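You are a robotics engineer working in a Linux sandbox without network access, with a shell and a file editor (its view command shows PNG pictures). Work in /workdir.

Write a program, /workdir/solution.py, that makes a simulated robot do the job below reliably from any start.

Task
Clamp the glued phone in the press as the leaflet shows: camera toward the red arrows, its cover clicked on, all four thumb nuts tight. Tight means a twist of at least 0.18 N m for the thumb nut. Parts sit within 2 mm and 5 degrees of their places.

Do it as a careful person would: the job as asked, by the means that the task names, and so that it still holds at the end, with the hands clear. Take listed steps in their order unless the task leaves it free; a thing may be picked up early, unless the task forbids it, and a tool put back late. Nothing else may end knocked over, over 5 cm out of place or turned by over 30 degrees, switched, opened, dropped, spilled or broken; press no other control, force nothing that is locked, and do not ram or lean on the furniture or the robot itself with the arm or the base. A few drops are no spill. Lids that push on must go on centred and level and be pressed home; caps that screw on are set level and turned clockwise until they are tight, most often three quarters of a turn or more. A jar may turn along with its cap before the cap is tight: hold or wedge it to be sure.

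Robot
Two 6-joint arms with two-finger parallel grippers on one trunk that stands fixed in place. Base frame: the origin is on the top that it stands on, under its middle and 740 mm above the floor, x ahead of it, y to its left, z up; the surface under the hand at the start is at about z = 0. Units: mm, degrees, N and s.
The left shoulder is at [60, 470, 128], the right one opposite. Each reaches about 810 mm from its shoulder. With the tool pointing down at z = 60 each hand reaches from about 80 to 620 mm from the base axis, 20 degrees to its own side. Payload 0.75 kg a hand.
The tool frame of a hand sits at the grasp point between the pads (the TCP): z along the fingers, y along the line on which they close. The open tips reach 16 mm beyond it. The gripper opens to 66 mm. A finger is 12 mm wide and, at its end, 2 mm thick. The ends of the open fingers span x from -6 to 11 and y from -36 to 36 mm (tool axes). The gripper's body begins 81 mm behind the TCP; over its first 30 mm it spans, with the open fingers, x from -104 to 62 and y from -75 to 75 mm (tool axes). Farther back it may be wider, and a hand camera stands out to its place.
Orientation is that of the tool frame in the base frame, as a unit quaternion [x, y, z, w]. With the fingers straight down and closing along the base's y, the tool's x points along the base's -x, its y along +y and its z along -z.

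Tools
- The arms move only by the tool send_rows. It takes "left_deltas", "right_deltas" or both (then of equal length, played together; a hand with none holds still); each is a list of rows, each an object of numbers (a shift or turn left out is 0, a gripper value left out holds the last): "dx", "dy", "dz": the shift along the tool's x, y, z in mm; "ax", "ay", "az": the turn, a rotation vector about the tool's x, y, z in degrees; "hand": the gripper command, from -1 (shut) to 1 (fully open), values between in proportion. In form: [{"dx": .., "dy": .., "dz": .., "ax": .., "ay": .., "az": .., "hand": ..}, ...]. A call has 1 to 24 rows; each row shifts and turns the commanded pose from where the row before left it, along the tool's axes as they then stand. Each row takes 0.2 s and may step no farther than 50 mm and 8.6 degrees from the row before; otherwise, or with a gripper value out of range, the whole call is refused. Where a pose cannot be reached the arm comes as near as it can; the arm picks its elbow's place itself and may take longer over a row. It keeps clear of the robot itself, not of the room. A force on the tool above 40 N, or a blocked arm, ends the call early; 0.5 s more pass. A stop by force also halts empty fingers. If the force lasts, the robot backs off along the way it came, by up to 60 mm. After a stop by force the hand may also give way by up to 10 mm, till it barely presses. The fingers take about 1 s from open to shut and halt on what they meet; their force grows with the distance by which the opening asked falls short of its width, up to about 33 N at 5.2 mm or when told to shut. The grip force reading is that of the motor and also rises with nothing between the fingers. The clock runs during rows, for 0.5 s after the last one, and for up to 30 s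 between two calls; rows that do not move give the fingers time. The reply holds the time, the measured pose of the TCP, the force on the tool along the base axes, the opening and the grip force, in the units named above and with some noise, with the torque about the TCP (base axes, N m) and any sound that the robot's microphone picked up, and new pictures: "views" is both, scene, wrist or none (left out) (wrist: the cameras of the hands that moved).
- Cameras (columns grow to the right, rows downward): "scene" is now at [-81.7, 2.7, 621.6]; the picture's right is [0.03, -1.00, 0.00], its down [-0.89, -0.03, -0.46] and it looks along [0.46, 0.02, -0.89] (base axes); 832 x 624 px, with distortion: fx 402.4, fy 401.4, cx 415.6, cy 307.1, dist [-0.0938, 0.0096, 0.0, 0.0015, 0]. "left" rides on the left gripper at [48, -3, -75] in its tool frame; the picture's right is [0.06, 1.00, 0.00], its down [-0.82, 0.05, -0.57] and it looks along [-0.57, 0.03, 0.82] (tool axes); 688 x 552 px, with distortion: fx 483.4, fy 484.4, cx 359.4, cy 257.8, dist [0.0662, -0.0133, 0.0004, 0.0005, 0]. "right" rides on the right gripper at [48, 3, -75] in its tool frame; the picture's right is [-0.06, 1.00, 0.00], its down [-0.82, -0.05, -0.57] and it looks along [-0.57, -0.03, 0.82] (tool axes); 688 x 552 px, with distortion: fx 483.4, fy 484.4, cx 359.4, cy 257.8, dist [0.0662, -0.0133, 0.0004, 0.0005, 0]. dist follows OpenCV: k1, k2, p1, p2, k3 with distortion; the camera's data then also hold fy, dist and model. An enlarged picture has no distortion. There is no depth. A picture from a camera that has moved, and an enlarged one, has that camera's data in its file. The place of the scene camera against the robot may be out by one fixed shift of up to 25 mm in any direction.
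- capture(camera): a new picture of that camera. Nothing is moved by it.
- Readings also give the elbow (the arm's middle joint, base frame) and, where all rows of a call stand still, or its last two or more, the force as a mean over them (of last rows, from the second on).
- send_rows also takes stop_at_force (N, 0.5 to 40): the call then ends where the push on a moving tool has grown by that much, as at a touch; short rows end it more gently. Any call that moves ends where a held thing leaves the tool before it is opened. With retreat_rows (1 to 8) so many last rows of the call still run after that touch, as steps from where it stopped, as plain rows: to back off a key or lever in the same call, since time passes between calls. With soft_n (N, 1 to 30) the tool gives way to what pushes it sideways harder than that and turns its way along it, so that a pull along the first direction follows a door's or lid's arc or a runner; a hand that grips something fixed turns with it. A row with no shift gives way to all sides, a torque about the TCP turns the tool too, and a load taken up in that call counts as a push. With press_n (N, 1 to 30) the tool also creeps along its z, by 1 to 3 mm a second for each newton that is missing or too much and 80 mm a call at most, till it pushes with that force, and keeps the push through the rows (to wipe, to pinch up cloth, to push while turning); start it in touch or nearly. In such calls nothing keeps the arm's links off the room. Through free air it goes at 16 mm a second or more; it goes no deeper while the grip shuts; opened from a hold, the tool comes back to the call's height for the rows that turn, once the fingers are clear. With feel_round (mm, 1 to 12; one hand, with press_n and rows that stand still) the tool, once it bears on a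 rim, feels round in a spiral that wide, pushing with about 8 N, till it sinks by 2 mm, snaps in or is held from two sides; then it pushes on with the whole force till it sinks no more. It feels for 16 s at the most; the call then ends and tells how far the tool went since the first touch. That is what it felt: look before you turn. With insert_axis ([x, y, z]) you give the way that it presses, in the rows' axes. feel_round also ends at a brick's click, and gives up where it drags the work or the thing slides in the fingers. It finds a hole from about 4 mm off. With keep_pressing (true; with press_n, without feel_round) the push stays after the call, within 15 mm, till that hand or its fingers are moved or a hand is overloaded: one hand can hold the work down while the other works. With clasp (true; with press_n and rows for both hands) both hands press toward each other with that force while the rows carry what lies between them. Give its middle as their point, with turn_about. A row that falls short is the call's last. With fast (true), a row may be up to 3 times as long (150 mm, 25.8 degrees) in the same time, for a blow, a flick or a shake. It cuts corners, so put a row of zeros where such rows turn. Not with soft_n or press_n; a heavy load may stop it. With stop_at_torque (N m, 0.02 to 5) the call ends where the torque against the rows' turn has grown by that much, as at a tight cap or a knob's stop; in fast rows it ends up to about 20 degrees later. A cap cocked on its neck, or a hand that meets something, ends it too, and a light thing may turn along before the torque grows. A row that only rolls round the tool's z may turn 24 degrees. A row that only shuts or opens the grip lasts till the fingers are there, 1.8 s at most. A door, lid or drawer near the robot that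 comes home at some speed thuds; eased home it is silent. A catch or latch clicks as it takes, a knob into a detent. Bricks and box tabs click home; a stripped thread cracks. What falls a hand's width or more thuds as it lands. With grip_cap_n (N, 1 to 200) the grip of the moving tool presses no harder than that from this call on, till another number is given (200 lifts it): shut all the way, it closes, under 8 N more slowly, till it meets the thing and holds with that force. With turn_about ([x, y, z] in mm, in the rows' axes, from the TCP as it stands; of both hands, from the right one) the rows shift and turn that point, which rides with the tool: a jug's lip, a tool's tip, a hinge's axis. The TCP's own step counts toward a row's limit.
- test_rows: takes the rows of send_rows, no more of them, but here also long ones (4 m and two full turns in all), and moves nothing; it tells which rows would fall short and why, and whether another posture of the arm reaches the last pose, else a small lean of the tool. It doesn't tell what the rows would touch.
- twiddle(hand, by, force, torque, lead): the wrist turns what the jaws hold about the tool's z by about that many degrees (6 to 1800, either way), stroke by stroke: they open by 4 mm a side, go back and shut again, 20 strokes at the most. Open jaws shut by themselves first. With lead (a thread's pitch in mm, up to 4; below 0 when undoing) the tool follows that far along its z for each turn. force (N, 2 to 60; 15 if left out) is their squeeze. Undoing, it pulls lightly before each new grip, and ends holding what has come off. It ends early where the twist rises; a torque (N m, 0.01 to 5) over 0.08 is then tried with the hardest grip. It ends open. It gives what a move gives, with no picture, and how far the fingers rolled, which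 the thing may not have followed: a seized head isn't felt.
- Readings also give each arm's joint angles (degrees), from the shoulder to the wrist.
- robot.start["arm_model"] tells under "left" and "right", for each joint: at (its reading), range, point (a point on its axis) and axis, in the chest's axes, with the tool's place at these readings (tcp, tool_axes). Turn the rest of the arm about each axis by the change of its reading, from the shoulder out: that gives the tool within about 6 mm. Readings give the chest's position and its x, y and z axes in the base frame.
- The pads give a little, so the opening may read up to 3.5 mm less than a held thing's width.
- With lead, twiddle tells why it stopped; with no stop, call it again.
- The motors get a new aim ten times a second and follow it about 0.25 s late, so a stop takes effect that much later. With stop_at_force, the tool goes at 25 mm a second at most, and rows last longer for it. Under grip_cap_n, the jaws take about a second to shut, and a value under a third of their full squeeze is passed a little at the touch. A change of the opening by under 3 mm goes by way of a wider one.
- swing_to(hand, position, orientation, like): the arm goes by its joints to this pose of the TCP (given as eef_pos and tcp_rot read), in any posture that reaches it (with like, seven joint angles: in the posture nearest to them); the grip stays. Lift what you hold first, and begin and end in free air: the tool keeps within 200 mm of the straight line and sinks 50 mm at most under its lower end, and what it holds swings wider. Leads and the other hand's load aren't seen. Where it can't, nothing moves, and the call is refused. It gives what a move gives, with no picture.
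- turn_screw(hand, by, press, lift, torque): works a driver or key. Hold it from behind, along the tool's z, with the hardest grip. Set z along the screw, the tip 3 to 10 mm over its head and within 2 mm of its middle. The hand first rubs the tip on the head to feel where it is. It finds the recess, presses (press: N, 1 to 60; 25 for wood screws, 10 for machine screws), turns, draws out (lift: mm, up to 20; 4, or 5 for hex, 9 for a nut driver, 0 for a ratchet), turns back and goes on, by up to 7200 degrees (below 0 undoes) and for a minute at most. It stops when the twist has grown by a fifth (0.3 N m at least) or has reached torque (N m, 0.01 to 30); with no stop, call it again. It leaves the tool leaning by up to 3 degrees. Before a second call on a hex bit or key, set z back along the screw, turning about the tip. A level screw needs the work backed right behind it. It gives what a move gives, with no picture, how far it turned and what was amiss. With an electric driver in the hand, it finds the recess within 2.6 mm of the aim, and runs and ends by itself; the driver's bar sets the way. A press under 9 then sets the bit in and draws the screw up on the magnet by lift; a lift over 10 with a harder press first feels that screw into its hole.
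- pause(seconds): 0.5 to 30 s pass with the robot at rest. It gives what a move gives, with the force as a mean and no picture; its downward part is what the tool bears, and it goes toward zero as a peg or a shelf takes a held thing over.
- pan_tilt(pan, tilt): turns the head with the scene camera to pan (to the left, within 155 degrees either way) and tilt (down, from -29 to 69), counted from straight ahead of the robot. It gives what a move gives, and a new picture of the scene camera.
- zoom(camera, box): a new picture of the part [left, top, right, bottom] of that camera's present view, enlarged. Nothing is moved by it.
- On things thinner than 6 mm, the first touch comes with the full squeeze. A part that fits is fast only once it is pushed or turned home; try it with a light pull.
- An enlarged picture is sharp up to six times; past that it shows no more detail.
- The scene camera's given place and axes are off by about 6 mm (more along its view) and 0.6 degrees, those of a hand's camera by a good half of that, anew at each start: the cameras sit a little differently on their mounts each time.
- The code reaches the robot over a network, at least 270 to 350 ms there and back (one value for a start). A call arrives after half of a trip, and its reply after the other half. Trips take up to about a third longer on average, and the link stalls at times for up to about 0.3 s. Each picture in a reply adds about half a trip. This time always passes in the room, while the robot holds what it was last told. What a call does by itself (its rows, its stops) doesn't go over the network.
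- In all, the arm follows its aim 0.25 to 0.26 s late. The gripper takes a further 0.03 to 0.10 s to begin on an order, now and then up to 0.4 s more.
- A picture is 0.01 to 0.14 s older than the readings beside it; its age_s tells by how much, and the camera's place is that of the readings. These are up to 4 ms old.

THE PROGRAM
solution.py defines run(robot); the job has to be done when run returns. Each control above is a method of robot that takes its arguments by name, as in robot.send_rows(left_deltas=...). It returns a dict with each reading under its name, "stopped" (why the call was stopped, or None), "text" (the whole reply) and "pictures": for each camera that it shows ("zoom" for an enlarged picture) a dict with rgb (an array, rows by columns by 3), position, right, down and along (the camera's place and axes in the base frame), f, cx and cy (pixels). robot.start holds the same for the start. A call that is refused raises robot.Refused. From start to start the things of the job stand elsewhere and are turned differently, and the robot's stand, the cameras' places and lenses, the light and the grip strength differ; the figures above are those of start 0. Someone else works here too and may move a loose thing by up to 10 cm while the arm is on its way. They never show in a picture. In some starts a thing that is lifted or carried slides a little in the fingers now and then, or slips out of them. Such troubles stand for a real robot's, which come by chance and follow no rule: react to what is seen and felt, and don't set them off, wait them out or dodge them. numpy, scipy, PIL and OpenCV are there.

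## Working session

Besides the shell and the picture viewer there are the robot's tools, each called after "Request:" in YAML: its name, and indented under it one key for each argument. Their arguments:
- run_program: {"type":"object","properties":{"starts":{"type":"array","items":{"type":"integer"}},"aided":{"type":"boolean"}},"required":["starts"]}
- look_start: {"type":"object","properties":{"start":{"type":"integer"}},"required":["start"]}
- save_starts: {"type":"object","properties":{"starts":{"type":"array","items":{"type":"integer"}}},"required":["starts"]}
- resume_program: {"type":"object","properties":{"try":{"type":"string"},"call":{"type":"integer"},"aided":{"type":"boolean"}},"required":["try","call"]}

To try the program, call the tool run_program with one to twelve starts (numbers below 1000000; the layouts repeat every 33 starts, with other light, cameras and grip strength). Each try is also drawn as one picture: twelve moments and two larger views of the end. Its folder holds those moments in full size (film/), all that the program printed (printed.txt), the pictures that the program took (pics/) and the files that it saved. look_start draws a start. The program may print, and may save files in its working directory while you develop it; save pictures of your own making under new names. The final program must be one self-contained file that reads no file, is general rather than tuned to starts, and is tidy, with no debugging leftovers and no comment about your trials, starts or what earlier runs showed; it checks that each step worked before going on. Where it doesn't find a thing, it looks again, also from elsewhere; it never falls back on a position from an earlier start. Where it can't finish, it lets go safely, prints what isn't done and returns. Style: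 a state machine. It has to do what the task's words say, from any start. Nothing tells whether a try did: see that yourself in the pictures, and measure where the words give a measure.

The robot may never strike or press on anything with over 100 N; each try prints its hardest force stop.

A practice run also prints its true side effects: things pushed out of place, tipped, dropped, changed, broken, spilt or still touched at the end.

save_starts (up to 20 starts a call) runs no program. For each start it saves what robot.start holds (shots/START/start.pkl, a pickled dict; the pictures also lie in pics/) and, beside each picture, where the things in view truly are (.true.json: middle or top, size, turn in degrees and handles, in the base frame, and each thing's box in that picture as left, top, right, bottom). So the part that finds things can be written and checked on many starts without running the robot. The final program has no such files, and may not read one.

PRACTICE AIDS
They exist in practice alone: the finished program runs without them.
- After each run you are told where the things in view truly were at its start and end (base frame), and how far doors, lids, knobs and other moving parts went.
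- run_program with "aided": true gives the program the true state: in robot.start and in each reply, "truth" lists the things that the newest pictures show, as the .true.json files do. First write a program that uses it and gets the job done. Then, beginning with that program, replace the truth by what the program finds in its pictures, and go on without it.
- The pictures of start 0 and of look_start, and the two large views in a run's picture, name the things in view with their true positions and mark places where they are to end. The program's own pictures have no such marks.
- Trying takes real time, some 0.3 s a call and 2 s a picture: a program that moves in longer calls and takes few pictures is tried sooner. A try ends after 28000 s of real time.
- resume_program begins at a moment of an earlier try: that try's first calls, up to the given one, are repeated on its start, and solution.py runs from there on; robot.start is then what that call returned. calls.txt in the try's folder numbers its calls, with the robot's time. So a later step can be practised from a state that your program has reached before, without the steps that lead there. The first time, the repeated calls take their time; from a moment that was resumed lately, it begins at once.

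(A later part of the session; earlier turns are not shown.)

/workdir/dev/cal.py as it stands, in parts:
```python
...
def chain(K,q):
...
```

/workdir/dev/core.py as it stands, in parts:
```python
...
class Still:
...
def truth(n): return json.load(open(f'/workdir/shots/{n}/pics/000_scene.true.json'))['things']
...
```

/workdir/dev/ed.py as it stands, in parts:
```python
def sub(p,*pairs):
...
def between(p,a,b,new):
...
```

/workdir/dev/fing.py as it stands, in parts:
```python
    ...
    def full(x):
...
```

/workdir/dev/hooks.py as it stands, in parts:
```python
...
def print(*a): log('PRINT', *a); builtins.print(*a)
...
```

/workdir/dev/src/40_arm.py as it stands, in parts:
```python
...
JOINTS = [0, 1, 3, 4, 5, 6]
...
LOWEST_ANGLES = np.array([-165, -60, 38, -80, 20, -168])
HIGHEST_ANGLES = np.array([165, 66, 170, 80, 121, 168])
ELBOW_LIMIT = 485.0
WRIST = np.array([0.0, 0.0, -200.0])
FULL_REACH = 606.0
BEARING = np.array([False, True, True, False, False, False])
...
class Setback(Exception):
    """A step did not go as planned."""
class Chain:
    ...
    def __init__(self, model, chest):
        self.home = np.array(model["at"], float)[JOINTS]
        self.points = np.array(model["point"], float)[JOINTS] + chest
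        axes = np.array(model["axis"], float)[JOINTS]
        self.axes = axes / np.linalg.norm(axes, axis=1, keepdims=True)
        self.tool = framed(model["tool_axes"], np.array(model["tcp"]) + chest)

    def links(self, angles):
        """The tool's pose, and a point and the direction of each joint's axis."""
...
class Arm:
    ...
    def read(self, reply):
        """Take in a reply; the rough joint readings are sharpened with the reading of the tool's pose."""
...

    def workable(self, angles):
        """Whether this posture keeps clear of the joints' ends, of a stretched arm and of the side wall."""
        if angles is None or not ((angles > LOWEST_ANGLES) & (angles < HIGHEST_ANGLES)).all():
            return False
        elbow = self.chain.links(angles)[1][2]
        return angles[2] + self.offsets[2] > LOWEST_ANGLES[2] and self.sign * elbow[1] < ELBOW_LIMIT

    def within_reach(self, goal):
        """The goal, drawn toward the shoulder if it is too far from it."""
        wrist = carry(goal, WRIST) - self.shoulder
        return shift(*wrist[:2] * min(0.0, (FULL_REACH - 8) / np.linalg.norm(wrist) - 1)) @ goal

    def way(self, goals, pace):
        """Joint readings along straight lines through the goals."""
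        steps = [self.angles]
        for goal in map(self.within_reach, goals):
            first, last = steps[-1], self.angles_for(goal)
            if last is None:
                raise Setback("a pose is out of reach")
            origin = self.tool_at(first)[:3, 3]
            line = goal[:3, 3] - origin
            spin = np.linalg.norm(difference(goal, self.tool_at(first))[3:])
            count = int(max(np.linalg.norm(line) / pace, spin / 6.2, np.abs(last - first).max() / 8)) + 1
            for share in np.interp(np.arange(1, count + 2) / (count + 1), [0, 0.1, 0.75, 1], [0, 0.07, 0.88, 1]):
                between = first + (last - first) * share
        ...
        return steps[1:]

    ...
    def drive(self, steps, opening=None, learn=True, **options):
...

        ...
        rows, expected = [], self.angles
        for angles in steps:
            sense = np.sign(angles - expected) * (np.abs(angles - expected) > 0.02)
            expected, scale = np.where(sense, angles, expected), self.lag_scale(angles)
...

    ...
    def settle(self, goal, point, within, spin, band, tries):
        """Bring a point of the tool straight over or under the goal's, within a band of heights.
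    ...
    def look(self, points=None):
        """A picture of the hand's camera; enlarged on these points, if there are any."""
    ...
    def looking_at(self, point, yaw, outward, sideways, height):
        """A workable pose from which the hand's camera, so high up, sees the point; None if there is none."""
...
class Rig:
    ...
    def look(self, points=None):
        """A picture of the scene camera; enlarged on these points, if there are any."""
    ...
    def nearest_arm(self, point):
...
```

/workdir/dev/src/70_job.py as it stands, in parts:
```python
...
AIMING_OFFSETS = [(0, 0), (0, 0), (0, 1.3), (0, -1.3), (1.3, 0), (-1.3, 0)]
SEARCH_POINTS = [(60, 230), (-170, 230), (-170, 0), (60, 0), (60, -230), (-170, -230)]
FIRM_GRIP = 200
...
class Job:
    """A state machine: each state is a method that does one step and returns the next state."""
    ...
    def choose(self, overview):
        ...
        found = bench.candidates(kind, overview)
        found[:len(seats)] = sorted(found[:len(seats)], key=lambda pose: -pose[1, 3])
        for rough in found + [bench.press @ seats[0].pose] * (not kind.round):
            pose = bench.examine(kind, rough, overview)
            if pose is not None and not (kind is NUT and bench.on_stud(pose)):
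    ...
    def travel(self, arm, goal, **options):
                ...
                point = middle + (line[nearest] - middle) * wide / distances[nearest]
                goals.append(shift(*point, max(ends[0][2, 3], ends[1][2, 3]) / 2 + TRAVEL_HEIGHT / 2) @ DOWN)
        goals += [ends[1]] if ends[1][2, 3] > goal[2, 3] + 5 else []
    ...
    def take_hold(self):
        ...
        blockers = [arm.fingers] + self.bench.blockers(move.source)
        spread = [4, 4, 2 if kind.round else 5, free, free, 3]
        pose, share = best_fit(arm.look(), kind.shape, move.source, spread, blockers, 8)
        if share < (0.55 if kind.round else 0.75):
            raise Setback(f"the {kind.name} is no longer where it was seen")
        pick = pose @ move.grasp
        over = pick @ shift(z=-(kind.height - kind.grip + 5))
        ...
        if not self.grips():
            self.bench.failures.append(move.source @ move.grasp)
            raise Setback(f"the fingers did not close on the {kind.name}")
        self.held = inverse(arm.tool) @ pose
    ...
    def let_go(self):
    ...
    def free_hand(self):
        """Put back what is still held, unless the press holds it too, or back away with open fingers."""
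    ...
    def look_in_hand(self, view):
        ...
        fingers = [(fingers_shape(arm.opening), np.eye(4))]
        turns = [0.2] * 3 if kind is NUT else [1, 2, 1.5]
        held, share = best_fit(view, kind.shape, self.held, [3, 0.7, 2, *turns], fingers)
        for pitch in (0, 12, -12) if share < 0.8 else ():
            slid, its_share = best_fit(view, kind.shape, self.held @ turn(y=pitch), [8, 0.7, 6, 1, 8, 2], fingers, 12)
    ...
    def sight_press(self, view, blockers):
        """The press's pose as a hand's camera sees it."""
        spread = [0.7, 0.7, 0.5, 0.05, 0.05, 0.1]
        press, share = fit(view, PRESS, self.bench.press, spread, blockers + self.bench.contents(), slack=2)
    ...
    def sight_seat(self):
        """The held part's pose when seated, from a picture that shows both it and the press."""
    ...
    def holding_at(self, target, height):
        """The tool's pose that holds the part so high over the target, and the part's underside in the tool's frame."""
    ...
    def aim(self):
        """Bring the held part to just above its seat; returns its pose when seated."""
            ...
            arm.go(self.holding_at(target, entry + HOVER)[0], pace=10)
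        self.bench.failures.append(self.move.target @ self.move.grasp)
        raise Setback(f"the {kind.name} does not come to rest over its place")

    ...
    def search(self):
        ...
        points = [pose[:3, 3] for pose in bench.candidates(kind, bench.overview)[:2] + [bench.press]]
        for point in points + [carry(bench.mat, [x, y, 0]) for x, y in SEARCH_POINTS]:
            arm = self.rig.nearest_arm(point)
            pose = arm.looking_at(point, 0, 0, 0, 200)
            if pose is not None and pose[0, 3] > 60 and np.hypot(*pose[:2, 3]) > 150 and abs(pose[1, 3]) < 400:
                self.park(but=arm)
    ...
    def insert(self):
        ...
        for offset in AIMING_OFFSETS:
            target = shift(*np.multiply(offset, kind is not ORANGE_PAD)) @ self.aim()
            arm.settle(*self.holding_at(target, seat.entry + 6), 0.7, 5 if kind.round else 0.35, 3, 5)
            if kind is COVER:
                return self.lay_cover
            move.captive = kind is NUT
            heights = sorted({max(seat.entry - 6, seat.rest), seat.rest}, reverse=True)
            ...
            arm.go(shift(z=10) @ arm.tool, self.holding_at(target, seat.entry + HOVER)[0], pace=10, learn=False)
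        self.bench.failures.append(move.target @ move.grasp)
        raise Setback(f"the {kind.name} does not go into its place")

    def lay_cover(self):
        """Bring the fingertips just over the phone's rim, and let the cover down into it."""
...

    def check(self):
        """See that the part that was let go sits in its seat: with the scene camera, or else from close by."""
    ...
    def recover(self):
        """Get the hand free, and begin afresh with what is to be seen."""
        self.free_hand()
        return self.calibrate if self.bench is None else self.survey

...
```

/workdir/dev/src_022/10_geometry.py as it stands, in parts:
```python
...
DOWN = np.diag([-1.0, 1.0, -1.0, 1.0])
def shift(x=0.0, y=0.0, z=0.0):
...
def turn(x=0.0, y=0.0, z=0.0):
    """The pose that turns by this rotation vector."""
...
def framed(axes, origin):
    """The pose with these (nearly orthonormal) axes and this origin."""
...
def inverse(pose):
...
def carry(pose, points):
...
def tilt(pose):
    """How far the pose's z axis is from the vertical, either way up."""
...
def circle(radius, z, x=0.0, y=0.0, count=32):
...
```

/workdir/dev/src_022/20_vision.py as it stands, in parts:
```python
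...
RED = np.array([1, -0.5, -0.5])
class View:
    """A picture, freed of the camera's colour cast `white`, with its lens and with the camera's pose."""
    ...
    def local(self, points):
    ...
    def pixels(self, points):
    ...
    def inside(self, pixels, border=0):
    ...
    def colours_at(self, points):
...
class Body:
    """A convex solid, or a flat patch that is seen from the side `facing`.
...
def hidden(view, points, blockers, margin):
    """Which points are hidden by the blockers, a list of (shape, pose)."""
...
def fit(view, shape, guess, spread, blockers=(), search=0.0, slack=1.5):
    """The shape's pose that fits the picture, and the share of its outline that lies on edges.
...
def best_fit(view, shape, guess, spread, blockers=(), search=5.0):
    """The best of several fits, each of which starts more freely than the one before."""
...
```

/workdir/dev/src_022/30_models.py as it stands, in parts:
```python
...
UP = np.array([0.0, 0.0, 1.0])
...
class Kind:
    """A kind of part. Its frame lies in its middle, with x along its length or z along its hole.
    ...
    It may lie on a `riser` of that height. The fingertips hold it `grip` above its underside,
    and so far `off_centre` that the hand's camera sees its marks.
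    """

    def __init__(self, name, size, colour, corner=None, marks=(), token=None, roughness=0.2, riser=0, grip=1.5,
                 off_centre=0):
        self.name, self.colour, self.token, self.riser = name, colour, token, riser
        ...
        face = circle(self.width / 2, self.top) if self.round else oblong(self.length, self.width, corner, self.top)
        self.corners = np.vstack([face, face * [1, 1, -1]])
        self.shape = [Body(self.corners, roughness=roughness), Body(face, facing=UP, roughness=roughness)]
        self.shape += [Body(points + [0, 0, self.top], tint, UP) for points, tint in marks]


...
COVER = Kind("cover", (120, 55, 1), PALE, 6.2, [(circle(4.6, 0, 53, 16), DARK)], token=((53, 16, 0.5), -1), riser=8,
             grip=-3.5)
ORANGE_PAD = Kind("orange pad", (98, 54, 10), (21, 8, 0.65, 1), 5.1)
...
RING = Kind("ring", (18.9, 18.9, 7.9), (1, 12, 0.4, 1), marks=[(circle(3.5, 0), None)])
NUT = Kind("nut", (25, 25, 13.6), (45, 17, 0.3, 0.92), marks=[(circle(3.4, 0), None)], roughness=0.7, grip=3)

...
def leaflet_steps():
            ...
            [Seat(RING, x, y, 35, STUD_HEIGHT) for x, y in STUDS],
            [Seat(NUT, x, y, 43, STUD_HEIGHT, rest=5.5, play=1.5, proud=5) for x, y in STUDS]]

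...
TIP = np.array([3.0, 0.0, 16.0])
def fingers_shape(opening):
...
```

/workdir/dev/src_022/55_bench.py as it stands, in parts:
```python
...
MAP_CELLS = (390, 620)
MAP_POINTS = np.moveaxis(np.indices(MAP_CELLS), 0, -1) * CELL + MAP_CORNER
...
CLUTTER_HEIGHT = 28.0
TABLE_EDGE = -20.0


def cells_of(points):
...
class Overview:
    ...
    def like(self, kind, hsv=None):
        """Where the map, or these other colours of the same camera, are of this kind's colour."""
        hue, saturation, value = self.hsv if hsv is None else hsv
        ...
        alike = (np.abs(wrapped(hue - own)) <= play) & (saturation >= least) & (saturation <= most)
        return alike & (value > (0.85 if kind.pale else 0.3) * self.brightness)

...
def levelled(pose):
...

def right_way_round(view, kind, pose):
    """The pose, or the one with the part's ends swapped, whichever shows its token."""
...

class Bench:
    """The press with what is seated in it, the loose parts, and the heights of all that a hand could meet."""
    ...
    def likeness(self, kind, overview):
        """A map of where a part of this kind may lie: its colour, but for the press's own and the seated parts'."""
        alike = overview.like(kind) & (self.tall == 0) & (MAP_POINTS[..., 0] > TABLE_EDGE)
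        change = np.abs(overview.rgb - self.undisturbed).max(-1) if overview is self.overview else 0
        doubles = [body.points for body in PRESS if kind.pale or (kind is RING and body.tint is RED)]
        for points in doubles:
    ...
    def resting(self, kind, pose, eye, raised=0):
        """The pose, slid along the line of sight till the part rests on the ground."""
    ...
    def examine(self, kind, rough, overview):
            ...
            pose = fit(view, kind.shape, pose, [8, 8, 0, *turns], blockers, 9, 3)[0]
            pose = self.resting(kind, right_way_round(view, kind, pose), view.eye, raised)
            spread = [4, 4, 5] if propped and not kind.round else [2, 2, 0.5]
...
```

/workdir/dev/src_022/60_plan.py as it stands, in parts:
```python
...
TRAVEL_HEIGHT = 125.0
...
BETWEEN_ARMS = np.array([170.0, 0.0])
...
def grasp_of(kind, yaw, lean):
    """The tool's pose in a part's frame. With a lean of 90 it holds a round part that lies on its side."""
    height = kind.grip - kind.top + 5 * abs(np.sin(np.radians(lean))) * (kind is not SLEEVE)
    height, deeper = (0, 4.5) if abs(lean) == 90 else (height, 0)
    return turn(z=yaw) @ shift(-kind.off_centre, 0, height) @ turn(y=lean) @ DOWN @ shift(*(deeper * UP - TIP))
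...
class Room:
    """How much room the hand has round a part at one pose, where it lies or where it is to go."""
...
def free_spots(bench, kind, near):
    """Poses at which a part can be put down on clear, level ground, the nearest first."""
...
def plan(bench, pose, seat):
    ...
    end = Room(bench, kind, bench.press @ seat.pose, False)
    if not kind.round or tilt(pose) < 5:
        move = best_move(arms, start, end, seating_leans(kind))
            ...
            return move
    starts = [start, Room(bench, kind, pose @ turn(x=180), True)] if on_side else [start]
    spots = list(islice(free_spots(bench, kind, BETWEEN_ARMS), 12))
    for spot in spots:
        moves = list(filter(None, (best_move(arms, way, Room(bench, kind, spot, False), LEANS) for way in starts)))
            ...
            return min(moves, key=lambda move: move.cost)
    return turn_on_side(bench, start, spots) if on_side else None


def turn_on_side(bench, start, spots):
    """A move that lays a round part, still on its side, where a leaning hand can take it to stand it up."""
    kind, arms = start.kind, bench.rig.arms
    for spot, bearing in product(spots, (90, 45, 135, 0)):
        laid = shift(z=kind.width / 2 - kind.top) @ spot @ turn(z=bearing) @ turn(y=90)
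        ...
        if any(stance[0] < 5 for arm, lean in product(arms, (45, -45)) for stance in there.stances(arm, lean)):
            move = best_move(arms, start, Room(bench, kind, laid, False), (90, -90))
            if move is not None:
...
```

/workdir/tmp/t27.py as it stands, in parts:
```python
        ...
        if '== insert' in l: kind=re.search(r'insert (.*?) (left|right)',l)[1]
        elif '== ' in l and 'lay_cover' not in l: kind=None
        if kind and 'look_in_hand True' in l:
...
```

```bash
cd /workdir && python3 - <<'E'
exec(open('dev/ed.py').read())
# arm
sub('40_arm.py',
('''        self.tool = framed(model["tool_axes"], np.array(model["tcp"]) + chest)
''','''        self.tool = framed(model["tool_axes"], np.array(model["tcp"]) + chest)
        self.ends = (np.array(model["range"], float)[JOINTS] + [1, -1]).T
'''),
('''        for angles in steps:
            sense''','''        for angles in np.clip(steps, *self.chain.ends):
            sense'''),
('ELBOW_LIMIT = 485.0\n','ELBOW_LIMIT = 485.0\nPOST_CLEARANCE = 100.0\n'))
between('40_arm.py','    def workable(self','    def way(self','''    def workable(self, angles):
        """Whether this posture keeps clear of the joints' ends, a stretched arm, the side wall and the robot's post."""
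        if angles is None or not ((angles > LOWEST_ANGLES) & (angles < HIGHEST_ANGLES)).all():
            return False
        elbow, wrist = self.chain.links(angles)[1][2:4, :2]
        return (angles[2] + self.offsets[2] > LOWEST_ANGLES[2] and self.sign * elbow[1] < ELBOW_LIMIT
                and np.linalg.norm(np.linspace(elbow, wrist, 12), axis=1).min() > POST_CLEARANCE)

    def within_reach(self, goal):
        """The goal, drawn toward the shoulder if it is too far from it."""
        wrist = carry(goal, WRIST) - self.shoulder
        farthest = np.sqrt(max(0.0, (FULL_REACH - 8) ** 2 - wrist[2] ** 2))
        return shift(*wrist[:2] * min(0.0, farthest / np.hypot(*wrist[:2]) - 1)) @ goal

''')
# models
sub('30_models.py',
('''    and so far `off_centre` that the hand's camera sees its marks.
''','''    and so far `off_centre` that the hand's camera sees its marks. A round one may stand on a narrower `hub`.
'''),
('''                 off_centre=0):''','''                 off_centre=0, hub=None):'''),
('''        self.corners = np.vstack([face, face * [1, 1, -1]])
        self.shape = [Body(self.corners, roughness=roughness), Body(face, facing=UP, roughness=roughness)]
        self.shape += [Body(points + [0, 0, self.top], tint, UP) for points, tint in marks]
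''','''        back = face - UP * (self.height - (0 if hub is None else hub[1]))
        self.corners = np.vstack([face, back])
        self.shape = [Body(self.corners, roughness=roughness), Body(face, facing=UP, roughness=roughness)]
        self.details = [Body(points + [0, 0, self.top], tint, UP) for points, tint in marks]
        if hub is not None:
            foot = circle(hub[0] / 2, -self.top)
            self.corners = np.vstack([self.corners, foot])
            self.shape.append(Body(back, facing=-UP, roughness=roughness))
            self.details.append(Body(np.vstack([foot, foot + UP * hub[1]])))
            self.details += [Body(points - [0, 0, self.top], tint, -UP) for points, tint in marks]
        self.shape += self.details
'''),
('''NUT = Kind("nut", (25, 25, 13.6), (45, 17, 0.3, 0.92), marks=[(circle(3.4, 0), None)], roughness=0.7, grip=3)''',
'''HUB = 16, 4
NUT = Kind("nut", (25.1, 25.1, 14), (45, 17, 0.3, 0.92), marks=[(circle(3.4, 0), None)], roughness=0.6, grip=2, hub=HUB)'''),
('rest=5.5, play=1.5, proud=5','rest=6, play=1.5, proud=5'))
# bench
sub('55_bench.py',
('TABLE_EDGE = -20.0\n','WORKSPACE = (MAP_POINTS[..., 0] > -20) & (np.abs(MAP_POINTS[..., 1]) < 500)\nGLARE = 245\n'),
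('(MAP_POINTS[..., 0] > TABLE_EDGE)','WORKSPACE'),
('''        """Where the map, or these other colours of the same camera, are of this kind's colour."""''',
 '''        """Where the map, or these other colours of the same camera, are of this kind's colour. Brass may glare."""'''),
('''        return alike & (value > (0.85 if kind.pale else 0.3) * self.brightness)''',
 '''        return alike & (value > (0.85 if kind.pale else 0.3) * self.brightness) | (value > GLARE) & (kind is NUT)'''),
('if kind.pale or (kind is RING and body.tint is RED)]','if kind.pale or kind is NUT or (kind is RING and body.tint is RED)]'),
('''            pose = self.resting(kind, right_way_round(view, kind, pose), view.eye, raised)''',
 '''            pose = self.resting(kind, right_way_round(view, kind, pose, blockers), view.eye, raised)'''))
between('55_bench.py','def right_way_round','class Bench','''def right_way_round(view, kind, pose, blockers):
    """The pose, or its twin of the same outline, whichever shows the part's token or the nut's hub and hole."""
    if kind is NUT:
        ways = pose, pose @ shift(z=HUB[1]) @ turn(y=180)
        own, other = (fit(view, kind.details, way, [0.2] * 3 + [0] * 3, [(kind.shape[:1], way), *blockers], slack=0.5)[1]
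                      for way in ways)
        return ways[other > own + 0.15]
    if kind.token is None:
        return pose
    spots, sense = circle(2.5, 0) + kind.token[0], kind.token[1]
    return max(pose, pose @ turn(z=180), key=lambda way: sense * view.colours_at(carry(way, spots)).mean())


def tidied(kind, pose):
    """The pose, with the top up unless that matters, and set level if it nearly is; a round part's x runs downhill."""
    if pose[2, 2] < 0 and kind is not NUT:
        pose = pose @ turn(y=180)
    slope = np.degrees(np.arccos(np.clip(pose[2, 2], -1, 1)))
    if tilt(pose) < (2.5 if kind.round else 0.8):
        return levelled(pose) @ turn(y=180 * (slope > 90))
    if kind.round:
        return shift(*pose[:3, 3]) @ turn(z=np.degrees(np.arctan2(pose[1, 2], pose[0, 2]))) @ turn(y=slope)
    return pose


''')
# plan
sub('60_plan.py',
('''With a lean of 90 it holds a round part that lies on its side."""''','''With a lean of 90 or more it holds a round part that has fallen over."""'''),
('if abs(lean) == 90 else','if abs(lean) >= 90 else'),
('''    if not kind.round or tilt(pose) < 5:''','''    if not kind.round or (tilt(pose) < 5 and pose[2, 2] > 0):'''),
('''    starts = [start, Room(bench, kind, pose @ turn(x=180), True)] if on_side else [start]
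    spots = list(islice(free_spots(bench, kind, BETWEEN_ARMS), 12))
''','''    starts = [start, Room(bench, kind, pose @ turn(x=180), True)] if on_side and kind is not NUT else [start]
    spots = list(islice(free_spots(bench, kind, BETWEEN_ARMS), 12))
'''),
('''    return turn_on_side(bench, start, spots) if on_side else None''','''    return lay_on_side(bench, start, spots) if on_side or pose[2, 2] < 0 else None'''),
('def turn_on_side(','def lay_on_side('),
('''"""A move that lays a round part, still on its side, where a leaning hand can take it to stand it up."""''',
 '''"""A move that lays a fallen round part on its side, where a leaning hand can take it to stand it up."""'''),
('product(spots, (90, 45, 135, 0))','product(spots, (90, -90, 45, -45, 135, -135, 0, 180))'),
('Room(bench, kind, laid, False), (90, -90))','Room(bench, kind, laid, False), (90, -90, 135, -135))'))
# job
sub('70_job.py',
('''goals.append(shift(*point, max(ends[0][2, 3], ends[1][2, 3]) / 2 + TRAVEL_HEIGHT / 2) @ DOWN)''','''goals.append(shift(*point, TRAVEL_HEIGHT + 20) @ DOWN)'''),
('''        spread = [4, 4, 2 if kind.round else 5, free, free, 3]
        pose, share = best_fit(arm.look(), kind.shape, move.source, spread, blockers, 8)
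        if share < (0.55 if kind.round else 0.75):
            raise Setback(f"the {kind.name} is no longer where it was seen")
''','''        height = 0.25 if kind is NUT and free < 1 else 2 if kind.round else 5
        view = arm.look()
        pose, share = best_fit(view, kind.shape, move.source, [4, 4, height, free, free, 3], blockers, 8)
        if share < (0.55 if kind.round else 0.75) or kind is NUT and right_way_round(view, kind, pose, blockers) is not pose:
            raise Setback(f"the {kind.name} does not lie as it was seen")
'''),
('''            self.bench.failures.append(move.source @ move.grasp)
''',''),
('''        self.bench.failures.append(self.move.target @ self.move.grasp)
''',''),
('''        self.bench.failures.append(move.target @ move.grasp)
''',''),
('''        turns = [0.2] * 3 if kind is NUT else [1, 2, 1.5]
        held, share = best_fit(view, kind.shape, self.held, [3, 0.7, 2, *turns], fingers)
''','''        spread = [3, 0.7, 0.5, 0.2, 0.2, 0.2] if kind is NUT else [3, 0.7, 2, 1, 2, 1.5]
        held, share = best_fit(view, kind.shape, self.held, spread, fingers)
'''),
('spread = [0.7, 0.7, 0.5, 0.05, 0.05, 0.1]','spread = [0.5, 0.5, 0.2, 0.05, 0.05, 0.1]'),
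('''            target = shift(*np.multiply(offset, kind is not ORANGE_PAD)) @ self.aim()''','''            target = shift(*offset) @ self.aim()'''),
('''            if kind is COVER:
                return self.lay_cover
''','''            if kind in (COVER, ORANGE_PAD):
                return self.lay_on
'''),
('''        """Get the hand free, and begin afresh with what is to be seen."""
        self.free_hand()
''','''        """Note the grasp that failed, get the hand free, and begin afresh with what is to be seen."""
        if self.move is not None:
            self.bench.failures.append((self.move.source if self.held is None else self.move.target) @ self.move.grasp)
        self.free_hand()
'''),
('''        found[:len(seats)] = sorted(found[:len(seats)], key=lambda pose: -pose[1, 3])
''','''        found[:len(seats)] = sorted(found[:len(seats)], key=lambda pose: -pose[1, 3])
        found.sort(key=lambda pose: sum(np.linalg.norm((pose - failed)[:2, 3]) < 15 for failed in bench.failures) // 2)
'''),
('''points + [carry(bench.mat, [x, y, 0]) for x, y in SEARCH_POINTS]''','''points + [np.array([x, y, 0.0]) for x, y in SEARCH_POINTS]'''),
('pose[0, 3] > 60 and np.hypot','pose[0, 3] > 30 and np.hypot'),
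('SEARCH_POINTS = [(60, 230), (-170, 230), (-170, 0), (60, 0), (60, -230), (-170, -230)]',
 'SEARCH_POINTS = [(440, 300), (420, 60), (240, 200), (90, 150), (180, 0), (90, -150), (240, -260), (420, -60), (440, -300)]'))
between('70_job.py','    def lay_cover(self','    def check(self','''    def lay_on(self):
        """Lay the part on the phone, where no guide centres it; the cover drops in from just over the phone's rim."""
        target = self.sight_seat()
        height = 1.2 - carry(inverse(self.held), TIP)[2] if self.move.kind is COVER else 0.3
        self.move.arm.settle(*self.holding_at(target, height), 0.4, 0.25 if self.move.kind is COVER else 0.6, 2, 12)
        self.let_go()
        return self.check

''')
E
sed -i "s/'lay_cover'/'lay_on'/" dev/hooks.py; sed -i "s/lay_cover/lay_on/" tmp/t27.py
cat > tmp/t31.py <<'E'
exec(open('/workdir/dev/core.py').read())
job=Job(Still(0)); rig=job.rig; print(rig.arms[0].chain.ends, rig.arms[0].chain.links(rig.arms[0].angles)[1])
cover=np.zeros(MAP_CELLS,np.uint8); P=np.dstack([MAP_POINTS,np.full(MAP_CELLS,10.)])
for x,y in SEARCH_POINTS:
    p=np.array([x,y,0.]); arm=rig.nearest_arm(p); pose=arm.looking_at(p,0,0,0,200)
    ok=pose is not None and pose[0,3]>30 and np.hypot(*pose[:2,3])>150 and abs(pose[1,3])<400
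    print(x,y,arm.side,None if pose is None else (pose[:3,3],tilt(pose).round()),ok)
    if ok:
        v=View(rig.robot.start['pictures'][arm.side],pose@arm.mount); u=v.pixels(P); m=v.inside(u,20)&(v.local(P)[...,2]>50)&(np.linalg.norm(v.local(P),axis=-1)<420)
        h=hidden(v,P[m],[(fingers_shape(66),pose)],1); mm=m.copy(); mm[m]=~h; cover+=mm
im=cv2.applyColorMap(np.minimum(cover*60,255).astype(np.uint8),cv2.COLORMAP_VIRIDIS)
for n in range(33):
    for t in truth(n): c=cells_of(t['centre']); cv2.circle(im,(int(c[1]),int(c[0])),2,(0,0,255),-1)
cv2.imwrite('tmp/a.png',im[::-1,::-1])
E
python3 tmp/t31.py
```

```text
[[-174.00 -103.00    3.00 -174.00 -104.00 -174.00]
 [ 174.00   69.00  177.00  174.00  125.00  174.00]] [[ 60.00 470.00  80.00]
 [ 60.00 470.00 128.00]
 [167.32 325.62 375.35]
 [285.48 166.58 403.09]
 [344.46  87.06 416.96]
 [343.70  88.31 312.26]]
440 300 left (array([369.48, 335.54, 200.00]), np.float64(0.0)) True
420 60 left (array([370.69, 121.68, 200.00]), np.float64(0.0)) True
240 200 left None False
90 150 left None False
180 0 left (array([164.02,  77.34, 200.00]), np.float64(0.0)) True
90 -150 right None False
240 -260 right None False
420 -60 right (array([ 369.77, -120.23,  200.00]), np.float64(0.0)) True
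440 -300 right (array([ 369.25, -333.84,  200.00]), np.float64(0.0)) True
```

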